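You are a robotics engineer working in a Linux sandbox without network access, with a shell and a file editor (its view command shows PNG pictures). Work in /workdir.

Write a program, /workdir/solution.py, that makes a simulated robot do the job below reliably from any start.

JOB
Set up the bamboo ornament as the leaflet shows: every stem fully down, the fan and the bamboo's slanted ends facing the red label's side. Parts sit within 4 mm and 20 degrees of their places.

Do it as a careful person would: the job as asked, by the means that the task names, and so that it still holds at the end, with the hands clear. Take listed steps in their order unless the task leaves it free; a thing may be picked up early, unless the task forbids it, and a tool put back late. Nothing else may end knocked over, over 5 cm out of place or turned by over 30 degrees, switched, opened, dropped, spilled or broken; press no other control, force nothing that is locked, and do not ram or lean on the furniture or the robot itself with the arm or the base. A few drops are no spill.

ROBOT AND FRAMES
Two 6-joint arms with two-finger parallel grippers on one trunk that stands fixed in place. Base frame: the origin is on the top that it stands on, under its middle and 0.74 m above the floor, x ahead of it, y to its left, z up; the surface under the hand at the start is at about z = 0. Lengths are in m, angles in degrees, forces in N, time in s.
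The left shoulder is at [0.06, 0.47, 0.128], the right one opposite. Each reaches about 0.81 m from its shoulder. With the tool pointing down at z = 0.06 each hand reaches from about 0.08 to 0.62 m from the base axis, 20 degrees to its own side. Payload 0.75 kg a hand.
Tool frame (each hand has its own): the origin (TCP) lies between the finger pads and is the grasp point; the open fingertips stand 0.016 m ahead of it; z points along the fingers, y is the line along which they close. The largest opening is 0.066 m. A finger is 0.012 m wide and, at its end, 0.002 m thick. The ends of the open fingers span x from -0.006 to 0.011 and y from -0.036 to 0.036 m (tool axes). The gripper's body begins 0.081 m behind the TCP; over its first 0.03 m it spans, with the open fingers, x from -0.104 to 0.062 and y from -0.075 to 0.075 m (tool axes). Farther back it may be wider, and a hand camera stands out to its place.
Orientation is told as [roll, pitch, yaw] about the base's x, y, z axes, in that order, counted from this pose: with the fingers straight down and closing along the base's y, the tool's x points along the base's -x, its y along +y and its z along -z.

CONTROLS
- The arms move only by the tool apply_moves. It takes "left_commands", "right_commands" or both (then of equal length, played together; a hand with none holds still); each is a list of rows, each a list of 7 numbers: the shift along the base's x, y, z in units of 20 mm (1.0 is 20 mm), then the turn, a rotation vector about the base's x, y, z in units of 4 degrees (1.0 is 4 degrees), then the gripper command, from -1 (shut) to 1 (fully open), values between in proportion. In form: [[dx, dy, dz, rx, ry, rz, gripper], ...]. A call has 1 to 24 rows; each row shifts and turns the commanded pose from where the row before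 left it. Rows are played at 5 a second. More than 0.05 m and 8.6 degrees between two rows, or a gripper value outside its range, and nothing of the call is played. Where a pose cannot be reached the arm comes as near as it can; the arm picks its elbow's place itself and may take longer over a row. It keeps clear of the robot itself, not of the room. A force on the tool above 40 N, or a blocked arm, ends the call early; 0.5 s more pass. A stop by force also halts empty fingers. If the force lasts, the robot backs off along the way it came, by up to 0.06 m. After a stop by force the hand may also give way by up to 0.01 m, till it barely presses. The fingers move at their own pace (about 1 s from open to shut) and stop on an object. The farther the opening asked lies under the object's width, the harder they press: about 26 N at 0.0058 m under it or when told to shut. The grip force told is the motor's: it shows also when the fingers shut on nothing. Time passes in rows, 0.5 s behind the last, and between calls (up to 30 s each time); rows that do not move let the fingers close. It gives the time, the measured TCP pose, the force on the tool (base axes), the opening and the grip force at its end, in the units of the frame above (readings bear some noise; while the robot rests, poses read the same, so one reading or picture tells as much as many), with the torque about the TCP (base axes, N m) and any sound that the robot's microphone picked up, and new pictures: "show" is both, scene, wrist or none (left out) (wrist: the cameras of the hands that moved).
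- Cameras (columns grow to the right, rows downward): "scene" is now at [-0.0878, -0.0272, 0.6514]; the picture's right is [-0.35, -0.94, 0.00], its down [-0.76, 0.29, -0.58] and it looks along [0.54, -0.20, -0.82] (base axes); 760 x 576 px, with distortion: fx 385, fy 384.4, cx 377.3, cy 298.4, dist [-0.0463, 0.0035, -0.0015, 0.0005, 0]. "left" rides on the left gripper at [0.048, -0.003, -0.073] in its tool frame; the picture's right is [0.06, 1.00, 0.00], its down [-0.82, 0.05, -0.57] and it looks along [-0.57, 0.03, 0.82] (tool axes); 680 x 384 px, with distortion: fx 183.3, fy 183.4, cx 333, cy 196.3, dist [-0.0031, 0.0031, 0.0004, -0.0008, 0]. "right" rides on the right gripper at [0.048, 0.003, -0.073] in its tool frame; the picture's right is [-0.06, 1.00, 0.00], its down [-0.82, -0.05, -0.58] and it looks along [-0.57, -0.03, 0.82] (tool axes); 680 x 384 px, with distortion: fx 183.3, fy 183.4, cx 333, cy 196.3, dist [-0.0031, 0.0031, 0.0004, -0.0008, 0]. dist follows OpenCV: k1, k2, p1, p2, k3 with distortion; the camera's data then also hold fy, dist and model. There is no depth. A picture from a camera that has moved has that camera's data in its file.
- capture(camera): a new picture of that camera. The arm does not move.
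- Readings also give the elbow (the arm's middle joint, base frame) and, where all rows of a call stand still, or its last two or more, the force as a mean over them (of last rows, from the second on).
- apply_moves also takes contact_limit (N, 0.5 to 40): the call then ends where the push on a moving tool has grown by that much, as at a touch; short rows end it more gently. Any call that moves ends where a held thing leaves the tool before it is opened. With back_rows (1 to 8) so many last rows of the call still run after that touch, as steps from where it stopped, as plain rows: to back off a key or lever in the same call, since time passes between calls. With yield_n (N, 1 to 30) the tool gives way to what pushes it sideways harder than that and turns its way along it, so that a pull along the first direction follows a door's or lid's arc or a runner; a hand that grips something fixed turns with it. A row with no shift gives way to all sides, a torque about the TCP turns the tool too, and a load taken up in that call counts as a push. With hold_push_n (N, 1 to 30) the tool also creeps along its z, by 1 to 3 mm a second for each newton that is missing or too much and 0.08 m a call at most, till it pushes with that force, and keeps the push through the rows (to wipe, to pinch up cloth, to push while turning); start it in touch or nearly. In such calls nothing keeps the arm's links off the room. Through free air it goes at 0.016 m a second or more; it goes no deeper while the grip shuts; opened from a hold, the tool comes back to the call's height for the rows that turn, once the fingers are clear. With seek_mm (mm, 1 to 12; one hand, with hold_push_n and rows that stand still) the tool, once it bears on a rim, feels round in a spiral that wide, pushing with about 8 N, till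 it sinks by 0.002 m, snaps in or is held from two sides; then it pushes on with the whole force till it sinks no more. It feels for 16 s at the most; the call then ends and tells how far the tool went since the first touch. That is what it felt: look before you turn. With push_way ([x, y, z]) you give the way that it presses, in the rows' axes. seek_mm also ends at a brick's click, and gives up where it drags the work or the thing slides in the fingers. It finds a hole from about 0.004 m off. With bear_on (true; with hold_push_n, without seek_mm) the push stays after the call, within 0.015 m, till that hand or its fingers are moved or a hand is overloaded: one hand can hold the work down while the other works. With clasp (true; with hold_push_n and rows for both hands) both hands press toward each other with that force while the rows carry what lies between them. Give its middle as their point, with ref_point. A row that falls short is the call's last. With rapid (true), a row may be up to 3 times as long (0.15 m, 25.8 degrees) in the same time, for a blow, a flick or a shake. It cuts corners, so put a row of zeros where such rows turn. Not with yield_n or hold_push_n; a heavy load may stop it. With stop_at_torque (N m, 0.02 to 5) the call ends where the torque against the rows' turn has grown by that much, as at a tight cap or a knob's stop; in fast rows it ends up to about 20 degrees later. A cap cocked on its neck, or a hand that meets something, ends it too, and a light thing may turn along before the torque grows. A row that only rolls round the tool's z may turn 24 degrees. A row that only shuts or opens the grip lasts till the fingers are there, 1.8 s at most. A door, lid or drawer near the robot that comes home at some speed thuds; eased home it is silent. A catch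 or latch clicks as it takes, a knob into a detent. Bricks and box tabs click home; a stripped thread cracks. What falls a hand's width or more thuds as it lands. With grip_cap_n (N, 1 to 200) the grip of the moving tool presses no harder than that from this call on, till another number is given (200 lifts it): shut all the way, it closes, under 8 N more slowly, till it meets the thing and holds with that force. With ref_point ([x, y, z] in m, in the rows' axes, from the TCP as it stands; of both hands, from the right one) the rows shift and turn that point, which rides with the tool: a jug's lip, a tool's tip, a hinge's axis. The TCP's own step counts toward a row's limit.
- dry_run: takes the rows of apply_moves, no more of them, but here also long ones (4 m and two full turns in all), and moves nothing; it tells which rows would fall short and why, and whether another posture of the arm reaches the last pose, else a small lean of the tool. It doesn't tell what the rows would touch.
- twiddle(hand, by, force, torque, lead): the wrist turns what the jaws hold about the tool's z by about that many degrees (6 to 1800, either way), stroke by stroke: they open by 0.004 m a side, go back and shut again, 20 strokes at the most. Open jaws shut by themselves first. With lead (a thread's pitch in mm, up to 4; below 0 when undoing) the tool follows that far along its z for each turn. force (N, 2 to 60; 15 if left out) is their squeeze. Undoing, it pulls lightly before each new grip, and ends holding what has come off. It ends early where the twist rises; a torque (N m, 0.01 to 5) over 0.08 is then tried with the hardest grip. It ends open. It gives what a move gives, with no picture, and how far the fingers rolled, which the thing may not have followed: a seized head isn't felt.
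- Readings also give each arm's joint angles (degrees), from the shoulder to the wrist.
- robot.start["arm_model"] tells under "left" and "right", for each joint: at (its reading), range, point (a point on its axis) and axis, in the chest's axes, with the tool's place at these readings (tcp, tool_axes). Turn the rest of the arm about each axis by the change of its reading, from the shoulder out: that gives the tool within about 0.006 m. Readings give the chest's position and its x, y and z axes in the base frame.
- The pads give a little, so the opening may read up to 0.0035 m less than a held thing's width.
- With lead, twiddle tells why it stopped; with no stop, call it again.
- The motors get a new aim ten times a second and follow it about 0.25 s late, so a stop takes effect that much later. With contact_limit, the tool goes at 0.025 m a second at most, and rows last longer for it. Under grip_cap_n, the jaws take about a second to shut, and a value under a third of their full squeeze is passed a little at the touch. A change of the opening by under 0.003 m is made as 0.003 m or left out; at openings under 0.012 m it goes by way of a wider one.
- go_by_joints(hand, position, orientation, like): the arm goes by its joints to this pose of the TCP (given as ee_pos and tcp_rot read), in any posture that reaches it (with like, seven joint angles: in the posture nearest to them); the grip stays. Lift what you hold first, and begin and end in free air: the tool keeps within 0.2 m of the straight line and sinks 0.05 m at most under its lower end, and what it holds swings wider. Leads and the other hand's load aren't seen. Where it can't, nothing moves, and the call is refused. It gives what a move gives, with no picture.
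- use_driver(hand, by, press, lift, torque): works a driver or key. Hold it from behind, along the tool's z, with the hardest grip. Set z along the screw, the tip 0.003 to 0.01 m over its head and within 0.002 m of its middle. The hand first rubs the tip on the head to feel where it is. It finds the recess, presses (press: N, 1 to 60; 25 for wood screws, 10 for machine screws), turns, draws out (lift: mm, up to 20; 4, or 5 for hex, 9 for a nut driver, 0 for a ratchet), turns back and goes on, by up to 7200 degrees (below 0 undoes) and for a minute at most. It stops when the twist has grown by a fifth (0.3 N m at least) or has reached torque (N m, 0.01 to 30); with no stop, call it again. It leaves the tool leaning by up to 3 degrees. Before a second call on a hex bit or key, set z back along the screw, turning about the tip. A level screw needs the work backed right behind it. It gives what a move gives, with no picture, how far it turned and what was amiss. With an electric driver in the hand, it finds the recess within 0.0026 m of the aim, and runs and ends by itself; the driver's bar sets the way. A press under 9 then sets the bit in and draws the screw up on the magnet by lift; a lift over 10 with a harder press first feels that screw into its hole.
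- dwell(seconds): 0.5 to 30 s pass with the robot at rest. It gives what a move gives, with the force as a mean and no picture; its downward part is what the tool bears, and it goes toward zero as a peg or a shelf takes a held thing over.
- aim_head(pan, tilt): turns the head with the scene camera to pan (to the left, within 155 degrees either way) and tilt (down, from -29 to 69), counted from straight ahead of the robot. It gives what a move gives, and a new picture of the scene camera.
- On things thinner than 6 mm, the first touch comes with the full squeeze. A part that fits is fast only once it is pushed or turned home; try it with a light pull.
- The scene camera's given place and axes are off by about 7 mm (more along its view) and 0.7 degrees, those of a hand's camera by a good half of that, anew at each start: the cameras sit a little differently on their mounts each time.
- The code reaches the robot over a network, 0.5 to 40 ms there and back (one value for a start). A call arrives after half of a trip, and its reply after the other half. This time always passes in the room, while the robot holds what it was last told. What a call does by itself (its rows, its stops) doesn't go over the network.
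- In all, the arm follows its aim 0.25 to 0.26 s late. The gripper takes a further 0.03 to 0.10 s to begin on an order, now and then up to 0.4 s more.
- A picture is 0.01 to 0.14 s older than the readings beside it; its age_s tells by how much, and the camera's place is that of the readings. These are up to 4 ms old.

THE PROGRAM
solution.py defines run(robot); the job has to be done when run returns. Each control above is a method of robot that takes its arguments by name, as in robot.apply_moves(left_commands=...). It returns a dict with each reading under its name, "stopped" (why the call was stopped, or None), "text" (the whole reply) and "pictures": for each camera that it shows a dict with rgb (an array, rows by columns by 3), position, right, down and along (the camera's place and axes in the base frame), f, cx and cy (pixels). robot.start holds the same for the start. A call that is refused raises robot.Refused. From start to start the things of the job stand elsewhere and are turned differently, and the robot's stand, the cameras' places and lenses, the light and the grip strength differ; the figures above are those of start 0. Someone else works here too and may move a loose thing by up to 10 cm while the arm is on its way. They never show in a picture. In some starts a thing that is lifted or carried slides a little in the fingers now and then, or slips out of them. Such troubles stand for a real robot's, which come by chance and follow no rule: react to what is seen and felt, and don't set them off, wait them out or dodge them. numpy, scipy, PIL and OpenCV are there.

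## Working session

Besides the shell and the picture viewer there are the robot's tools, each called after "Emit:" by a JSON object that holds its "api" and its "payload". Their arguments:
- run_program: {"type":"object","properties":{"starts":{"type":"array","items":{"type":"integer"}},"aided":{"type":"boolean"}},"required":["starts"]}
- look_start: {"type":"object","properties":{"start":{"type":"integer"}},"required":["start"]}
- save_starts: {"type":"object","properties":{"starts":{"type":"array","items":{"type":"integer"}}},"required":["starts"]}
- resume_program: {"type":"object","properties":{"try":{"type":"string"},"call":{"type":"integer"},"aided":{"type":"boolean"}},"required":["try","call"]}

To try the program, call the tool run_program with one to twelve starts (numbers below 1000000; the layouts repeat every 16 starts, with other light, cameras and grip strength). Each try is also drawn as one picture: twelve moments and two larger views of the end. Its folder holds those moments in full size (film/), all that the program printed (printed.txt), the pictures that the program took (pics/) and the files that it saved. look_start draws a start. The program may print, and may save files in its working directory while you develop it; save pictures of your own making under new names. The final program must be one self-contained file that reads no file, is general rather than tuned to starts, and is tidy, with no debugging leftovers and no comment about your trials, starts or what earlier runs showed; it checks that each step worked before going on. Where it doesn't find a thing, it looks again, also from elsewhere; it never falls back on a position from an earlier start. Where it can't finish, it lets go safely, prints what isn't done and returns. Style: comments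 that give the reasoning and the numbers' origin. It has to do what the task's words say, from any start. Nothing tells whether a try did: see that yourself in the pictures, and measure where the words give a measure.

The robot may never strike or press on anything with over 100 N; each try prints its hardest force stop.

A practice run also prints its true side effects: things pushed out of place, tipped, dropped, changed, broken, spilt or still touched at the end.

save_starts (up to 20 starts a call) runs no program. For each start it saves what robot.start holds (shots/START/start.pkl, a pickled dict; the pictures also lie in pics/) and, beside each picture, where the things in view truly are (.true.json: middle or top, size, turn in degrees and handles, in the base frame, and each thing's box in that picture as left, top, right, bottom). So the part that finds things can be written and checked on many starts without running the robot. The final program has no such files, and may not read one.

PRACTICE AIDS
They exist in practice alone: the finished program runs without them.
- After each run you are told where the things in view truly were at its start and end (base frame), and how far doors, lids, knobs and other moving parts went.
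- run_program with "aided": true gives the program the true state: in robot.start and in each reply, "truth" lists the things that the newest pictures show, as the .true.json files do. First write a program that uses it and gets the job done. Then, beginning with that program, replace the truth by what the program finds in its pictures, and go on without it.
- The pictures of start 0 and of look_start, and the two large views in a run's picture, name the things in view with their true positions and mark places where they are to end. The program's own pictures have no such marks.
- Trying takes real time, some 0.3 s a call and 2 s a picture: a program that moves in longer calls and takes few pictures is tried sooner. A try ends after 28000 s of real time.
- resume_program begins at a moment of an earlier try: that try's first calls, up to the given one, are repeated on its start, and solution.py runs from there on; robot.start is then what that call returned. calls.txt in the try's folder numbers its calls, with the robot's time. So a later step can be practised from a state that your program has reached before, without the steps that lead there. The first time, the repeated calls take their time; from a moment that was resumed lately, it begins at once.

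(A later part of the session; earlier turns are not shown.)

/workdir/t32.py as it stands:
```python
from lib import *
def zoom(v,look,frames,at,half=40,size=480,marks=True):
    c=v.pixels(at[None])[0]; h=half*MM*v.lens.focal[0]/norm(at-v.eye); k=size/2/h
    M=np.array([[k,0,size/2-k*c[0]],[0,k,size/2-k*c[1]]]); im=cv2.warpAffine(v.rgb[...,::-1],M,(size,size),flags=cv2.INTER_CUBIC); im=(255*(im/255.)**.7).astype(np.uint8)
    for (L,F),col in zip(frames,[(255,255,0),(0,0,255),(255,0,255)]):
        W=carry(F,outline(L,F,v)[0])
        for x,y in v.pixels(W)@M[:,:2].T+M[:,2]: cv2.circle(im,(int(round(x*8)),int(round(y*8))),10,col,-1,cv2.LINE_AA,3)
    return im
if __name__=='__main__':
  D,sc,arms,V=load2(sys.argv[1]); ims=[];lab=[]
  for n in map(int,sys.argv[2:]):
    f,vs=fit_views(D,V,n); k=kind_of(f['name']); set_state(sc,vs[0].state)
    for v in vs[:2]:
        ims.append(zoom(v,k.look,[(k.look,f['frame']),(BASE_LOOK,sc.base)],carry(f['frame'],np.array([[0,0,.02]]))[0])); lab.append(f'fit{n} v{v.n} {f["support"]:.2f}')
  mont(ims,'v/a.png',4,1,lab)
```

```bash
cd /workdir && cat src/i_job.py; cat dev/trace.py
```

```text
# ---------------------------------------------------------------- the job

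CELLS = grid(np.arange(0.05, 0.62, 0.04), np.arange(-0.6, 0.2, 0.04), [0.03])  # the table, in spots
CLOSE, FAR = (0.11, 0.22), (0.2, 0.42)  # distances to look from


class Job:
    def __init__(self, robot):
        self.scene = Scene()
        self.arms = [Arm(robot, side, self.scene) for side in ("right", "left")]
        self.arms[0].other, self.arms[1].other = self.arms[::-1]

    @property
    def held(self):
        return self.arms[0].load or self.arms[1].load

    # ------------------------------------------------------------ looking

    def look_at(self, points, distances, earlier=(), weights=None, without=None, arms=None, merit=None):
        """Takes the view of some points that adds most to earlier ones. Gives None if there is
        none. An arm that holds a part stays where it is; an idle one gets out of the way."""
        weights = np.ones(len(points)) if weights is None else weights
        choices = []
        for arm in arms or [arm for arm in self.arms if not arm.load]:
            q, cameras, gain = offers(arm, points, weights, distances, earlier,
                                      self.scene.things(without), bool(arm.other.load))
            gain *= (merit(q, cameras) if merit else 1) / (1 + 0.2 * norm((q - arm.q) * arm.LEVERS))
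            choices += [(gain[n], arm, q[n]) for n in np.argsort(-gain)[:4] if gain[n] > 0]
        for _, arm, q in sorted(choices, key=lambda choice: -choice[0]):
            if not arm.other.load:
                arm.other.park()
            try:
                return arm.travel(q, picture=True)
            except NoWay:
                continue
        return None

    def survey(self):
        """Looks the table over with both hand cameras. Most views also show the base's holes,
        from postures as different as can be, and so tell how each arm's readings are off."""
        scene, views, sightings = self.scene, [], []
        for arm, wanted in zip(self.arms, (9, 6)):
            def merit(q, cameras):
                been = [view.reading[0] for view in views if view.arm is arm]
                novelty = np.minimum(cdist(q, been).min(1), 1.6) if been else 1
                if scene.base is None:
                    return novelty
                mouths = carry(scene.base, HOLE_MOUTHS)
                seen, directions = showing(arm.lens, arm.lens.open_area(arm.camera, arm.width),
                                           cameras, mouths, 0.27)
                return novelty * (0.1 + seen.min(1) * (directions[:, 0, 2] > 0.6))

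            for _ in range(2 * wanted + 4):
                if sum(sighting[0].arm is arm for sighting in sightings) >= wanted:
                    break
                points, weights = CELLS, np.ones(len(CELLS))
                if scene.base is not None:
                    points = np.vstack([CELLS, carry(scene.base, HOLE_MOUTHS)])
                    weights = np.r_[weights, [len(CELLS) / len(HOLES) / 2] * len(HOLES)]
                view = self.look_at(points, FAR, views, weights, arms=[arm], merit=merit)
                if view:
                    views.append(view)
                    holes = find_holes(view)
                    if holes:
                        sightings.append((view, *holes))
                        scene.base, _ = calibrate(self.arms, sightings)
        for view in views:
            view.place()
        sightings = [(view, *holes) for view in views if (holes := find_holes(view))]
        if any(sum(sighting[0].arm is arm for sighting in sightings) < 3 for arm in self.arms):
            raise Trouble("the base was not found")
        _, misfits = calibrate(self.arms, sightings)
        limit = max(1.1, np.median(misfits))
        scene.base, _ = calibrate(self.arms, [s for s, misfit in zip(sightings, misfits) if misfit <= limit])
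        for view in views:
            view.place()
        scene.leaflet = find_leaflet(views, scene)
        self.take_stock(views)

    def take_stock(self, views):
        """Finds the lost parts in these views, and takes more of them till all are sure: close
        ones of what is doubtful, and others from wherever the table has been seen least."""
        scene = self.scene
        for rounds_left in range(5, -1, -1):
            doubtful = []
            for part in sorted((part for part in scene.parts if part.lost), key=lambda part: -part.kind.length):
                fit = find_part(part.kind, views, scene)
                if fit and fit.support > np.interp(rounds_left, [0, 4], [FOUND, SURE]):
                    part.put(fit.frame)
                elif fit:
                    doubtful.append(axis_points(part.kind, fit.frame))
            find_stands(views, scene)
            scene.mind_the_lost()
            if not (rounds_left and any(part.lost for part in scene.parts)):
                break
            for points, distances in [(points, CLOSE) for points in doubtful * 2] + [(CELLS, FAR)]:
                view = self.look_at(points, distances, views)
                views += [view] if view else []
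        # Now that it is known what hides what, all can be measured better.
        for part in scene.standing():
            fit = fit_standing(part.kind, part.frame, views, scene, scene.things(part))
            if borne_out(fit):
                part.put(fit.frame)

    def search(self):
        """Something is not where it was. Looks the table over anew, most of all around the last
        places of what is missing, and gives up all that the new views speak against."""
        scene, views = self.scene, []
        scene.unseen = []
        for arm in self.arms:
            arm.park()
            arm.set_opening(WIDEST)
        scene.mind_the_lost()
        weights = 0.2 + sum(np.exp(-(norm(CELLS - part.place[:3, 3]) / 0.13) ** 2)
                            for part in scene.parts if part.lost and part.place is not None)
        for _ in range(5):
            view = self.look_at(CELLS, (0.16, 0.34), views, weights * np.ones(len(CELLS)))
            views += [view] if view else []
        track_base(views, scene)
        for part in scene.standing():
            part.lost = belied(locate(part.kind.look, part_guess(part.kind, part.frame, 2, 2, 8),
                                      views, scene.rng, scene.things(part)))
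        for half, stand in list(scene.stands.items()):
            del scene.stands[half]
            guess = level_guess(stand.frame @ along(Z, -STAND_TOP / 2 * MM), 2, 2)
            if not belied(refine(STANDS[half], guess, views, scene.things())):
                scene.stands[half] = stand
        self.take_stock(views)

    def check(self, part, views):
        """Measures a part that should be in a hole, in views that track_base() has corrected."""
        scene = self.scene
        guess = Guess(part.frame, part.frame, (0.7, 0.7, 5), (2, 2, 12 if part.kind.faces else 0))
        fit = locate(part.kind.look, guess, best_views(views, axis_points(part.kind, part.frame), 4),
                     scene.rng, scene.things(part))
        if borne_out(fit):
            part.put(fit.frame)
        return borne_out(fit)

    def verify(self, parts, views):
        """Checks parts in their holes, with more views where needed. What is not seen is lost."""
        track_base(views, self.scene)
        for part in parts:
            for _ in range(2):
                if self.check(part, views):
                    break
                view = self.look_at(axis_points(part.kind, part.frame), CLOSE, views, without=part)
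                if view:
                    views.append(view)
                    track_base([view], self.scene)
            else:
                part.lost = not self.check(part, views)

    def inspect(self):
        """Goes over the whole ornament from several sides: a later part may have upset an earlier."""
        parts, views = [part for part in self.scene.parts if self.scene.hole_of(part) is not None], []
        points = np.vstack([part.point([45, part.kind.length - 15]) for part in parts])
        for _ in range(4):
            view = self.look_at(points + 25 * MM * Z, (0.15, 0.26), views)
            views += [view] if view else []
        self.verify(parts, views)

    # ------------------------------------------------------------ handling

    def pick(self, arm, part, way, azimuth):
        """Takes a part up, or out of the other hand."""
        scene, kind, giver = self.scene, part.kind, part.holder
        grasp, width = GRASPS[kind].tools[way, azimuth], GRASPS[kind].width[way]
        if not giver:
            arm.other.park()
        arm.get_clear()
        arm.set_opening(width + 2 * SPARE if giver else
                        best_opening(arm, part.frame @ grasp, width, scene.obstacles(part, LOW_TABLE)))
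        views = [arm.travel(posture(backed_off(part.frame @ grasp), arm.shoulder)[0], picture=True)]
        if giver:
            self.measure(part, views + [giver.look()])
        else:
            fit = locate(kind.look, part_guess(kind, part.frame, 2, 2, 6), views, scene.rng, scene.things(part))
            if not borne_out(fit):
                part.lost = True
                raise Trouble(f"the {kind.name} is not where it was")
            part.put(fit.frame)
        tool = part.frame @ grasp
        arm.settle(backed_off(tool), (4, 3, 12))
        arm.glide(backed_off(tool, 0.4))
        arm.glide(tool)
        arm.settle(tool, (2.5, 2, 2.5))
        opening = arm.opening
        arm.set_opening(0)
        if not arm.grips(width):
            self.let_go(arm, opening)
            if not giver:
                part.lost = True
            raise Trouble(f"the fingers did not close on the {kind.name}")
        out = way_out(part)
        part.pass_to(arm)
        # The fingers have centred it.
        part.grip[1, 3] -= carry(part.grip, GRASPS[kind].height[way] * MM * Z[None])[0, 1]
        if giver:
            self.let_go(giver, giver.width + 2 * SPARE)
        else:
            arm.lift(out)

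    def let_go(self, arm, opening, picture=False):
        arm.set_opening(opening)
        if arm.load:
            arm.load.pass_to(None)
        return arm.glide(backed_off(arm.tool), picture)

    def measure(self, part, views):
        """Finds out how a held part sits in the fingers."""
        for scale in (1, 3):
            fit = locate(part.kind.look, grip_guess(part, scale), views, self.scene.rng, self.scene.things())
            if borne_out(fit) and (scale > 1 or fit.support > SURE):
                part.put(fit.frame)
                return fit
        raise Unseen(f"the {part.kind.name} is not seen in the fingers")

    def sight(self, part, hole, watching):
        """Measures a held part against the base, with its own hand's camera and with the other
        one. That looks on from the side; it goes there first unless it is `watching` already."""
        arm = part.holder
        views = [arm.look()]
        if watching:
            views.append(arm.other.look())
        else:
            points = np.vstack([part.point([3, 15, 30, 45, part.kind.heart]),
                                carry(self.scene.base, HOLE_MOUTHS[[hole]] + 5 * MM * Z)])
            view = self.look_at(points, CLOSE, views, np.array([3, 2, 1, 1, 1, 2.0]))
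            views += [view] if view else []
        track_base(views, self.scene)
        self.measure(part, views)

    def lower(self, part, hole):
        """Lowers a part into its hole in short steps, steering its foot till it is in. The joints
        are soft, so a foot on the rim shows as a push that grows by a few newtons a step."""
        arm, mouth = part.holder, carry(self.scene.base, HOLE_MOUTHS)[hole]
        free = []
        for _ in range(25):
            foot = part.point(0) - mouth
            if foot[2] < LET_GO - HOLE_DEPTH * MM + 1.5 * MM:
                return
            aside = foot * [1, 1, 0] * (foot[2] > 0.5 * MM and norm(foot[:2]) > 0.5 * MM)
            if foot[2] < 4 * MM and norm(aside) > 1.2 * MM:
                down = 0
            else:
                down = 4 * MM if foot[2] < -6 * MM else 3 * MM
            arm.nudge(-aside - down * Z)
            if part.point(0)[2] > mouth[2] + 1 * MM and down:
                free.append(arm.force[2])
            elif free and arm.force[2] > np.median(free[-3:]) + (4 if foot[2] > -5 * MM else 8):
                return

    def insert(self, part, hole, turned):
        scene, arm = self.scene, part.holder

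        def tool_at(height):
            return scene.seat(hole) @ turn(Z, turned) @ along(Z, height) @ inverse(part.grip)

        # It arrives well clear of its neighbours, as it is not yet known just how it is held.
        arm.other.park()
        arm.other.set_opening(WIDEST)
        arm.travel(posture(arm.clear_of(tool_at(HOVER), 10 * MM), arm.shoulder)[0])
        arm.ahead = [tool_at(HOVER), tool_at(LET_GO), backed_off(tool_at(LET_GO))]
        self.sight(part, hole, watching=False)
        for peck in range(4):
            arm.settle(tool_at(HOVER + 10 * MM), (3, 3, 3))
            arm.glide(tool_at(HOVER))
            self.sight(part, hole, watching=peck != 2)
            self.lower(part, hole)
            self.sight(part, hole, watching=True)
            foot = part.point(0) - scene.seat(hole)[:3, 3]
            if foot[2] < (HOLE_DEPTH - 9) * MM and norm(foot[:2]) < 4 * MM:
                break
            arm.lift((HOVER + 8 * MM - foot[2]) * Z)
        else:
            raise Trouble(f"the {part.kind.name} did not go into its hole")
        view = self.let_go(arm, best_opening(arm, arm.tool, arm.width + 2 * MM, scene.obstacles()), picture=True)
        arm.ahead = []
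        part.put(scene.seat(hole) @ turn(Z, heading(part.frame) - heading(scene.base)))
        self.verify([part], [view, arm.other.look()])

    def hand_over(self, plan):
        part, giver = plan.part, plan.part.holder
        frame, way, azimuth = plan.meeting()
        giver.other.park()
        giver.travel(posture(frame @ inverse(part.grip), giver.shoulder)[0])
        self.pick(giver.other, part, way, azimuth)

    def put_down(self, part):
        """Lays a held part on the table. It may roll, so it has to be looked for afterwards."""
        arm, tool = part.holder, resting_place(part)
        arm.other.park()
        arm.travel(posture(shift(HOVER * Z) @ tool, arm.shoulder)[0])
        arm.glide(tool)
        self.let_go(arm, min(arm.width + 2 * SPARE, WIDEST))
        part.lost = True

    # ------------------------------------------------------------ the whole of it

    def advance(self, hole, whim):
        """Takes the next step toward filling a hole."""
        scene, kind = self.scene, ORDER[hole]
        if self.held and self.held.kind is not kind:
            self.put_down(self.held)
        parts = [part for part in scene.parts if part.kind is kind
                 and not (scene.hole_of(part) is not None and scene.done(scene.hole_of(part)))]
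        if not self.held and (scene.unsure or all(part.lost for part in parts)):
            self.search()
            return
        if self.held:
            plan = Plan(self.arms, self.held, hole, whim)
        else:
            parts = [part for part in parts if part is scene.part_in(hole)] or parts
            plans = [Plan(self.arms, part, hole, whim) for part in parts if not part.lost]
            (cost, arm, way, azimuth), plan = min(((plan.first_grasp(), plan) for plan in plans),
                                                  key=lambda entry: entry[0][0])
            if not np.isfinite(cost):
                plan.part.lost = True
                raise Trouble(f"no way was found to take the {kind.name}")
            self.pick(arm, plan.part, way, azimuth)
        cost, turned = plan.seating()
        if np.isfinite(cost):
            self.insert(plan.part, hole, turned)
        else:
            self.hand_over(plan)

    def recover(self, trouble):
        """Takes note of a part that has left the fingers, and draws a held one out of the base."""
        print("Trying again:", trouble)
        for arm in self.arms:
            arm.ahead, part = [], arm.load
            if part and arm.emptied():
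                part.pass_to(None)
                part.lost = True
            elif part and isinstance(trouble, Unseen):
                self.put_down(part)
            elif part:
                foot = carry(inverse(self.scene.base), part.point([0]))[0]
                below = HOLE_FLOOR * MM + HOVER - foot[2]
                if np.abs(foot[:2]).max() < BASE_HALF * MM and below > 0:
                    arm.lift(below * Z)

    def fill(self, hole):
        troubles = 0
        for _ in range(16):
            if self.scene.done(hole):
                return
            try:
                self.advance(hole, whim=min(0.7 * troubles, 3))
            except Trouble as trouble:
                troubles += 1
                try:
                    self.recover(trouble)
                except Trouble as further:
                    print("Still in trouble:", further)
        if not self.scene.done(hole):
            raise Trouble(f"the {ORDER[hole].name} could not be set")

    def missing(self):
        return [hole for hole in range(len(HOLES)) if not self.scene.done(hole)]

    def build(self):
        self.survey()
        for _ in range(3):
            for hole in self.missing():
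                self.fill(hole)
            self.inspect()
            if not self.missing():
                return

    def leave(self):
        """Lets go of what is still held, and takes both hands away."""
        if self.held:
            self.put_down(self.held)
        for arm in self.arms:
            arm.park()


def run(robot):
    job = Job(robot)
    for stage in job.build, job.leave:
        try:
            stage()
        except Trouble as trouble:
            print("Giving up:", trouble)
    missing = [ORDER[hole].name for hole in job.missing()]
    print("Not in place: " + ", ".join(missing) if missing else "The ornament is set up.")


# ======== development trace (not part of the final program)
import pickle, time, os, functools, traceback
np.set_printoptions(precision=1, suppress=True, linewidth=250)
_LOG = []
def log(*a):
    if not _LOG: _LOG.append(open('log.txt', 'w'))
    print(*a, file=_LOG[0], flush=True)
_T = dict(views=[], moves=[], fits=[], time=0, truth=[], job=None, depth=0, calls=0)
_NAMES = {'purple kale rosette': 'kale rosette'}
def dv(a, b): return difference(a, b) / ([MM] * 3 + [DEG] * 3)
def _state(sc):
    return dict(base=sc.base, leaflet=sc.leaflet, stands={h: s.frame for h, s in sc.stands.items()},
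                parts=[(None if p.frame is None else p.frame.copy(), p.lost, p.holder and p.holder.side) for p in sc.parts])
_call = Arm.call
def _call2(self, control, **k):
    r = _call(self, control, **k); _T['time'] = r['time']; _T['calls'] += 1
    if r.get('truth'): _T['truth'] = r['truth']
    if r.get('heard'): log('   HEARD', r['heard'], r['time'], 'call', _T['calls'])
    if r.get('stopped'): log('   STOPPED', r['stopped'], r['time'], 'call', _T['calls'], self.width, self.force)
    _T['reply'] = r; _T['moves'].append((self.side, k.get(self.side + '_commands'), self.reading, self.force, self.width, r['time'], r['stopped'], _T.get('tag'), self.load and self.load.kind.name))
    return r
Arm.call = _call2
_vinit = View.__init__
def _vinit2(self, arm, reply):
    _vinit(self, arm, reply); self.n = len(_T['views'])
    _T['views'].append(dict(tag=_T.get('tag', ''), side=arm.side, reading=self.reading, opening=self.opening, screen=self.screen, call=_T['calls'],
                            jpg=cv2.imencode('.png', self.rgb)[1], truth=reply.get('truth'), t=reply['time'], state=_state(arm.scene)))
View.__init__ = _vinit2
def _truth_of(part):
    sc = _T['job'].scene
    c = [t for t in _T['truth'] if _NAMES.get(t['name'], t['name']) == part.kind.name]
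    b = [t for t in _T['truth'] if t['name'] == 'ornament base']
    if b: _T['off'] = sc.base[:3, 3] - np.array(b[0]['centre']) * [1, 1, 0]
    if not c or part.frame is None or 'off' not in _T: return ''
    L = {PINE: 128, BERRY: 118, PLUM: 125, KALE: 76}.get(part.kind, part.kind.length)
    mine = part.point(L / 2); t = min(c, key=lambda t: norm(t['centre'] + _T['off'] - mine))
    return 'TRUE-me %s tilt %s/%.0f yaw %s/%.0f' % ((t['centre'] + _T['off'] - mine) / MM, t.get('tilt'), np.arccos(part.frame[2, 2]) / DEG, t.get('yaw'), heading(part.frame) / DEG)
_locate = locate
def locate(look, guess, views, rng, solids):
    f = _locate(look, guess, views, rng, solids)
    name = next((k.name for k in ORDER if k.look is look), 'block')
    _T['fits'].append(dict(name=name, views=[getattr(v, 'n', -1) for v in views], cams=[v.camera for v in views], guess=guess.frame, pivot=guess.pivot, spread=guess.spread, frame=f.frame, support=f.support, tag=_T.get('tag')))
    if _T.get('tag') not in ('take_stock', 'survey'):
        log('      fit#%d' % (len(_T['fits']) - 1), name, [getattr(v, 'n', -1) for v in views], '%.2f/%d' % (f.support, f.count), f.steps * guess.spread / ([MM] * 3 + [DEG] * 3))
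    return f
_find_part = find_part
def find_part(kind, views, scene):
    f = _find_part(kind, views, scene)
    log('    find', kind.name, len(views), f and '%.2f/%d' % (f.support, f.count), f and f.frame[:3, 3] / MM, f and f.frame[:3, 2])
    return f
_calibrate = calibrate
def calibrate(arms, s):
    r = _calibrate(arms, s); _T['cal'] = r[1]; return r
_track = track_base
def track_base(views, scene):
    b = scene.base; r = _track(views, scene); d = dv(b, scene.base)[[0, 1, 5]]
    if not r or np.abs(d).max() > 1: log('      base', r, d)
    return r
def _wrap(cls, name, before=None, after=None):
    f = getattr(cls, name)
    @functools.wraps(f)
    def g(self, *a, **k):
        old = _T.get('tag'); 
        if before: _T['tag'] = name; log('[%.0f c%d cpu%.0f]' % (_T['time'], _T['calls'], time.process_time()), name, before(self, *a, **k))
        try: r = f(self, *a, **k)
        finally: _T['tag'] = old
        if after: log('    ', name, '->', after(self, r, *a, **k))
        return r
    setattr(cls, name, g)
def _foot(job, part, hole): return (part.point(0) - carry(job.scene.base, HOLE_MOUTHS)[hole]) / MM
def _stock(j):
    return '\n' + '\n'.join('       %s %s %s' % (p.kind.name, 'LOST' if p.lost else '%s %s %.0f' % (p.frame[:3, 3] / MM, p.frame[:3, 2], heading(p.frame) / DEG), '') for p in j.scene.parts) + '\n       stands %s leaflet %s' % ([(h, s.frame[:2, 3] / MM) for h, s in j.scene.stands.items()], j.scene.leaflet is not None and (j.scene.leaflet[:2, 3] / MM, round(heading(j.scene.leaflet) / DEG)))
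_wrap(Job, 'survey', lambda j: '', lambda j, r: (_T['cal'].round(2).tolist(), j.scene.base[:2, 3] / MM, heading(j.scene.base) / DEG, [a.errors[:6] / DEG for a in j.arms]))
_wrap(Job, 'take_stock', lambda j, v: len(v), lambda j, r, v: _stock(j))
_wrap(Job, 'search', lambda j: '')
_wrap(Job, 'inspect', lambda j: '', lambda j, r: j.missing())
_wrap(Job, 'fill', lambda j, h: '================ %d %s' % (h, ORDER[h].name))
_wrap(Job, 'pick', lambda j, arm, p, w, a: (arm.side, p.kind.name, 'h%d t%d d%d az%d' % (GRASPS[p.kind].height[w], GRASPS[p.kind].tilt[w], GRASPS[p.kind].depth[w], a * 10), _truth_of(p)),
      lambda j, r, arm, p, w, a: 'width %.1f force %s' % (arm.width / MM, arm.force))
_wrap(Job, 'insert', lambda j, p, h, t: (p.holder.side, 'turned %.0f' % (t / DEG)))
_wrap(Job, 'hand_over', lambda j, p: '')
_wrap(Job, 'put_down', lambda j, p: '')
_wrap(Job, 'recover', lambda j, t: ('TROUBLE', t, [a.width for a in j.arms]))
_wrap(Job, 'sight', None, lambda j, r, p, h, watching: 'foot %s axis %s %s' % (_foot(j, p, h), p.frame[:2, 2] / DEG, _truth_of(p)))
_wrap(Job, 'check', None, lambda j, r, p, v: '%s %s z %.1f yaw %.1f %s' % (p.kind.name, r, p.frame[2, 3] / MM - HOLE_FLOOR, wrapped(heading(p.frame) - heading(j.scene.base)) / DEG, _truth_of(p)))
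_wrap(Plan, 'first_grasp', None, lambda p, r: 'cost %.1f' % r[0])
_wrap(Plan, 'seating', None, lambda p, r: 'cost %.1f' % r[0])
_lower, _nudge, _settle, _setop = Job.lower, Arm.nudge, Arm.settle, Arm.set_opening
def _lower2(self, part, hole):
    _T['low'] = (self, part, hole); _T['steps'] = []
    try: return _lower(self, part, hole)
    finally: _T['low'] = None; log('     lower', ' '.join(_T['steps']))
def _nudge2(self, offset):
    _nudge(self, offset)
    if _T.get('low'): _T['steps'].append('(%.1f %.1f %.1f|%.1f)' % (*_foot(*_T['low']), self.force[2]))
def _settle2(self, goal, within):
    a = dv(ORIGIN, inverse(goal) @ self.tool); n = _T['calls']; _settle(self, goal, within)
    log('       settle', a, _T['calls'] - n, dv(ORIGIN, inverse(goal) @ self.tool))
def _setop2(self, o):
    _setop(self, o)
    if o == 0: log('       shut %.1f' % (self.width / MM), _T['reply'][self.side + '_grasp_force'])
Job.lower, Arm.nudge, Arm.settle, Arm.set_opening = _lower2, _nudge2, _settle2, _setop2
_jinit = Job.__init__
def _jinit2(self, robot): _jinit(self, robot); _T['job'] = self
Job.__init__ = _jinit2
_run = run
def run(robot):
    try: _run(robot)
    except Exception: log(traceback.format_exc()); raise
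    finally:
        j = _T['job']; log('END', _T['time'], _T['calls'], 'pictures', len(_T['views']), 'cpu', time.process_time(), j.missing())
        pickle.dump(dict(views=_T['views'], fits=_T['fits'], moves=_T['moves'], errors={a.side: a.errors for a in j.arms}, start=robot.start, base=j.scene.base), open('views.pkl', 'wb'))
```

```bash
cd /workdir && cat lib.py t15.py par.sh sub.py; cat t38.py; ls runs | tail -30
```

```text
import pickle,sys,time,types,glob
exec(''.join(open(f).read() for f in sorted(glob.glob('/workdir/src/*.py'))+['/workdir/dev/util.py']))
from mont import mont
def load(r):
    D=pickle.load(open(f'/workdir/runs/{r}/views.pkl','rb')); rob=types.SimpleNamespace(start=D['start']); scene=Scene()
    arms={s:Arm(rob,s,scene) for s in('right','left')}; arms['right'].other,arms['left'].other=arms['left'],arms['right']
    for s in arms: arms[s].errors=D['errors'][s]
    V=[]
    for d in D['views']:
        v=View.__new__(View); v.arm=arms[d['side']]; v.lens=v.arm.lens; v.__dict__.update({k:d[k] for k in d if k!='side'}); v.__dict__.setdefault('screen',None); v.place(); v.bits=(colour_bits(v.rgb)|OPEN)*v.lens.open_area(v.arm.camera,v.opening); V.append(v)
    scene.base=D['base']; return scene,arms,V
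def rect(v,frame,x,y,res=.25):
    xs=np.arange(x[0],x[1],res); ys=np.arange(y[1],y[0],-res); P=np.stack([*np.meshgrid(xs,ys),np.zeros((len(ys),len(xs)))],-1)*MM
    uv=v.pixels(carry(frame,P.reshape(-1,3))).reshape(len(ys),len(xs),2).astype(np.float32)
    return cv2.remap(v.rgb[...,::-1].copy(),uv[...,0],uv[...,1],cv2.INTER_CUBIC)
def ticks(im,x,y,res=.25,step=10):
    im=im.copy()
    for t in range(int(np.ceil(x[0]/step))*step,int(x[1]),step):
        c=int((t-x[0])/res); cv2.line(im,(c,im.shape[0]-8),(c,im.shape[0]),(255,255,0),1); cv2.putText(im,str(t),(c-8,im.shape[0]-10),0,.3,(255,255,0),1)
    for t in range(int(np.ceil(y[0]/step))*step,int(y[1]),step):
        r=int((y[1]-t)/res); cv2.line(im,(0,r),(8,r),(255,255,0),1); cv2.putText(im,str(t),(10,r+3),0,.3,(255,255,0),1)
    return im

def recal(sc,arms,V):
    S=[(v,*h) for v in V if v.tag=='survey' for h in [find_holes(v)] if h]; sc.base,m=calibrate([arms['right'],arms['left']],S)
    for v in V: v.place()
    b=[t for v in V for t in v.truth or [] if t['name']=='ornament base']
    if b: sc.off=sc.base[:3,3]-np.array(b[0]['centre'])*[1,1,0]

RUNS=sorted(r[5:] for r in glob.glob('/workdir/runs/00[89]_*'.replace('/workdir/','')))
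import os
def loadc(r):
    """load, with a cached recalibration"""
    sc,arms,V=load(r); f=f'/workdir/runs/{r}/cal.pkl'
    if not os.path.exists(f):
        S=[(v,*h) for v in V if v.tag.startswith(('survey','close')) for h in [find_holes(v)] if h]; A=[arms['right'],arms['left']]
        base,m=calibrate(A,S); base,m=calibrate(A,[s for s,x in zip(S,m) if x<1.1])
        pickle.dump((base,{s:a.errors for s,a in arms.items()}),open(f,'wb'))
    sc.base,e=pickle.load(open(f,'rb'))
    for s in arms: arms[s].errors=e[s]
    for v in V: v.place()
    b=[t for v in V for t in v.truth or [] if t['name']=='ornament base'][0]
    c=np.array(b['centre'])*[1,1,0]; sc.T=shift(sc.base[:3,3]-c)
    return sc,arms,V
def things(V):
    th={}
    for v in V:
        for t in v.truth or []:
            n=t['name']
            if n=='pine sprig':
                k=[k for k in th if k.startswith('pine') and norm(np.subtract(th[k]['centre'],t['centre']))<.02]
                n=k[0] if k else f'pine{len(th)}'
            th.setdefault(n,t)
    return th
def true_scene(sc,V):
    th=things([v for v in V if v.tag=='survey']); allth=things(V)
    sc.parts=[Part(KINDS[t['name']],sc.T@truth_frame(t)) for t in th.values() if t['name'] in KINDS]; sc.stands={}
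    for n,t in allth.items():
        F=sc.T@shift(np.array(t['centre'])*[1,1,0])@turn(Z,t.get('yaw',0)*DEG)
        if 'stand' in n:
            a,b=np.array(t['size'][:2])*500; sc.stands[round(a),round(b)]=Solid(F,(-a,a),(-b,b),(0,28))
        if 'leaflet' in n: sc.leaflet=F@along(Y,-.0965)
    sc.unseen=[]
def draw(v,look,frame,im=None,col=(0,255,255),k=1,solids=None):
    if im is None: im=cv2.resize(v.rgb[...,::-1],None,fx=k,fy=k,interpolation=cv2.INTER_CUBIC)
    P,n,c,r=outline(look,frame,v); W=carry(frame,P)
    if solids is not None and len(W): W=W[unhidden(v.eye,W,solids)]
    for x,y in (v.pixels(W)+.5)*k-.5: cv2.circle(im,(int(round(x)),int(round(y))),1 if k>2 else 0,col,-1)
    return im
def crop(v,look,frames,size=300,solids=None,gamma=.7):
    P=v.pixels(carry(frames[0],np.vstack([p.points for p in look.pieces]))); P=np.clip(P,0,v.lens.size); c=(P.min(0)+P.max(0))/2; h=max((P.max(0)-P.min(0)).max()/2*1.2,20); k=size/2/h
    M=np.array([[k,0,size/2-k*c[0]],[0,k,size/2-k*c[1]]]); im=cv2.warpAffine(v.rgb[...,::-1],M,(size,size),flags=cv2.INTER_CUBIC); im=(255*(im/255.)**gamma).astype(np.uint8)
    for F,col in zip(frames,[(255,255,0),(0,0,255),(255,0,255)]):
        W=carry(F,outline(look,F,v)[0])
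        if solids is not None and len(W): W=W[unhidden(v.eye,W,solids)]
        for x,y in v.pixels(W)@M[:,:2].T+M[:,2]: cv2.circle(im,(int(round(x*8)),int(round(y*8))),6,col,-1,cv2.LINE_AA,3)
    return im
def err(p,F):
    """centre error (mm), axis error, yaw error"""
    c=np.array([[0,0,p.kind.length*MM/2]]); d=(carry(F,c)-carry(p.frame,c))[0]/MM
    return d,np.arccos(np.clip(F[:3,2]@p.frame[:3,2],-1,1))/DEG,(wrapped((heading(F)-heading(p.frame))*(2 if p.kind is FAN else 1))/(2 if p.kind is FAN else 1)/DEG if p.kind.faces else 0)
def paint(v):
    im=(cv2.cvtColor(v.rgb,cv2.COLOR_RGB2GRAY)[...,None]*np.ones(3)*.3).astype(np.uint8)
    for b,c in [(PALE,(200,200,200)),(WOOD,(120,190,210)),(BROWN,(20,70,140)),(NEEDLES,(200,160,0)),(GREEN,(0,220,0)),(GOLD,(0,255,255)),(RED,(0,0,255)),(PINK,(200,130,255)),(PURPLE,(255,0,150))]: im[v.bits&b>0]=c
    im[v.bits==0]=0
    return im

def load2(r):
    """a traced run of the full program"""
    if not r.startswith('/'): r=glob.glob(f'/workdir/runs/*{r}')[-1]
    D=pickle.load(open(f'{r}/views.pkl','rb')); rob=types.SimpleNamespace(start=D['start']); scene=Scene()
    arms={s:Arm(rob,s,scene) for s in('right','left')}; arms['right'].other,arms['left'].other=arms['left'],arms['right']
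    for s in arms: arms[s].errors=D['errors'][s]
    class VS:
        def __init__(s): s.c={}
        def __len__(s): return len(D['views'])
        def __getitem__(s,n):
            if isinstance(n,slice): return [s[i] for i in range(*n.indices(len(s)))]
            if n not in s.c:
                d=D['views'][n]
                v=View.__new__(View); v.arm=arms[d['side']]; v.lens=v.arm.lens; v.__dict__.update({k:d[k] for k in d if k not in('side','jpg')}); v.rgb=cv2.imdecode(d['jpg'],1); v.n=n; v.place(); v.bits=(colour_bits(v.rgb)|OPEN)*v.lens.open_area(v.arm.camera,v.opening); s.c[n]=v
            return s.c[n]
    return D,scene,arms,VS()
def set_state(sc,st):
    sc.base,sc.leaflet=st['base'],st['leaflet']; sc.unseen=[]
    sc.stands={h:Solid(f@along(Z,-STAND_TOP/2*MM),(-h[0],h[0]),(-h[1],h[1]),(0,STAND_TOP)) for h,f in st['stands'].items()}
    for p,(F,lost,holder) in zip(sc.parts,st['parts']): p.place=F; p.lost=lost or bool(holder)
def fit_views(D,V,n):
    f=D['fits'][n]; vs=[V[i] for i in f['views']]
    for v,c in zip(vs,f['cams']): v.camera=c
    return f,vs
def kind_of(name): return next(k for k in ORDER if k.name==name)
from lib import *
for r in (RUNS if len(sys.argv)<2 else [x for x in RUNS if x[-2:] in sys.argv]):
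    sc,arms,V=loadc(r); true_scene(sc,V); S=[v for v in V if v.tag=='survey']; t0=time.time(); o=[]
    me=Scene(); me.base=sc.base; me.leaflet=sc.leaflet
    for part in sorted(me.parts,key=lambda p:-p.kind.length):
        k=part.kind; f=find_part(k,S,me)
        if f is None: o.append(k.name[:4]+' none'); continue
        if f.support>FOUND: part.put(f.frame)
        p=min([p for p in sc.parts if p.kind is k],key=lambda p:norm(p.point(50)-f.frame[:3,3])); d,t,y=err(p,f.frame)
        o.append('%s %.0f/%.0f/%.0f [%.2f]'%(k.name[:4],norm(d),t,y,f.support))
    t1=time.time(); find_stands(S,me)
    print(r[-2:],'; '.join(o),'%.1fs %.1fs'%(t1-t0,time.time()-t1),[(h,dv(s.frame,sc.stands[h].frame)[[0,1,5]].round().tolist() if h in sc.stands else '?') for h,s in me.stands.items()])
(OMP_NUM_THREADS=1 OPENBLAS_NUM_THREADS=1 python $1 32 33 34 35 36 37 38 39 $2 > /tmp/a.txt 2>&1 & OMP_NUM_THREADS=1 OPENBLAS_NUM_THREADS=1 python $1 40 41 42 43 44 45 46 47 $2 > /tmp/b.txt 2>&1; wait; cat /tmp/a.txt /tmp/b.txt)
def sub(p,*pairs):
    s=open(p).read()
    for a,b in pairs:
        assert s.count(a)==1,(p,a,s.count(a))
        s=s.replace(a,b)
    open(p,'w').write(s)
# refit every traced sight with the new fitter
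from lib import *
from t32 import zoom
TL={PINE:128,BERRY:118,PLUM:125,KALE:76}
def truth_err(k,F,v,sc):
    T=v.truth; b=[t for t in T if t['name']=='ornament base']
    c=[t for t in T if KINDS.get(t['name']) is k]
    if b: sc.off=sc.base[:3,3]-np.array(b[0]['centre'])*[1,1,0]
    if not c: return np.full(3,np.nan),np.nan
    mine=carry(F,np.array([[0,0,TL.get(k,k.length)*MM/2]]))[0]; t=min(c,key=lambda t:norm(t['centre']+sc.off-mine))
    return (t['centre']+sc.off-mine)/MM, t.get('tilt',0)-np.arccos(min(1,F[2,2]))/DEG
def guess_of(f):
    g=Guess(f['guess'],f['pivot'],0,0); g.spread=f['spread']; return g
def cases(r,upto,tags,names=None):
    D,sc,arms,V=load2(r)
    for n,f in enumerate(D['fits'][:upto]):
        if f['tag'] not in tags or f['name']=='block' or (names and names not in f['name']): continue
        f,vs=fit_views(D,V,n); k=kind_of(f['name']); set_state(sc,max(vs,key=lambda v:v.n).state)
        me=min((p for p in sc.parts if p.kind is k),key=lambda p:norm(p.place[:3,3]-f['guess'][:3,3]) if p.place is not None else 9)
        if abs(np.linalg.det(f['guess'][:3,:3])-1)>1e-3: continue
        yield n,f,vs,k,sc,me
if __name__=='__main__':
  ims=[];lab=[]; show=set(map(int,sys.argv[4:]))
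  for n,f,vs,k,sc,me in cases(sys.argv[1],int(sys.argv[2]),('insert','pick'),sys.argv[3]):
    if show and n not in show: continue
    t=time.time(); fit=Fitter(k.look,guess_of(f),vs,sc.things(me),sc.looks(me)).locate(sc.rng); t=time.time()-t
    e0,t0=truth_err(k,f['frame'],vs[-1],sc); e1,t1=truth_err(k,fit.frame,vs[-1],sc)
    print(n,f['name'][:6],f['tag'][:4],'old %.2f'%f['support'],e0,'%.1f'%t0,'new %.2f/%d m%.2f'%(fit.support,fit.count,fit.merit),e1,'%.1f'%t1,'foot moved',(fit.frame[:3,3]-f['frame'][:3,3])/MM,'%.2fs'%t)
    if show:
      for v in vs[:2]: ims.append(zoom(v,k.look,[(k.look,fit.frame)],carry(fit.frame,np.array([[0,0,.03]]))[0],45)); lab.append(f'fit{n} v{v.n}')
  if ims: mont(ims,'v/a.png',4,1,lab)
002_start8
004_start0
005_start0
006_start10
006_start3
006_start8
007_start0
007_start15
008_start32
008_start33
008_start34
008_start35
008_start36
008_start37
008_start38
008_start39
009_start40
009_start41
009_start42
009_start43
009_start44
009_start45
009_start46
009_start47
010_start0
010_start3
011_start0
011_start15
012_start0
012_start15
```

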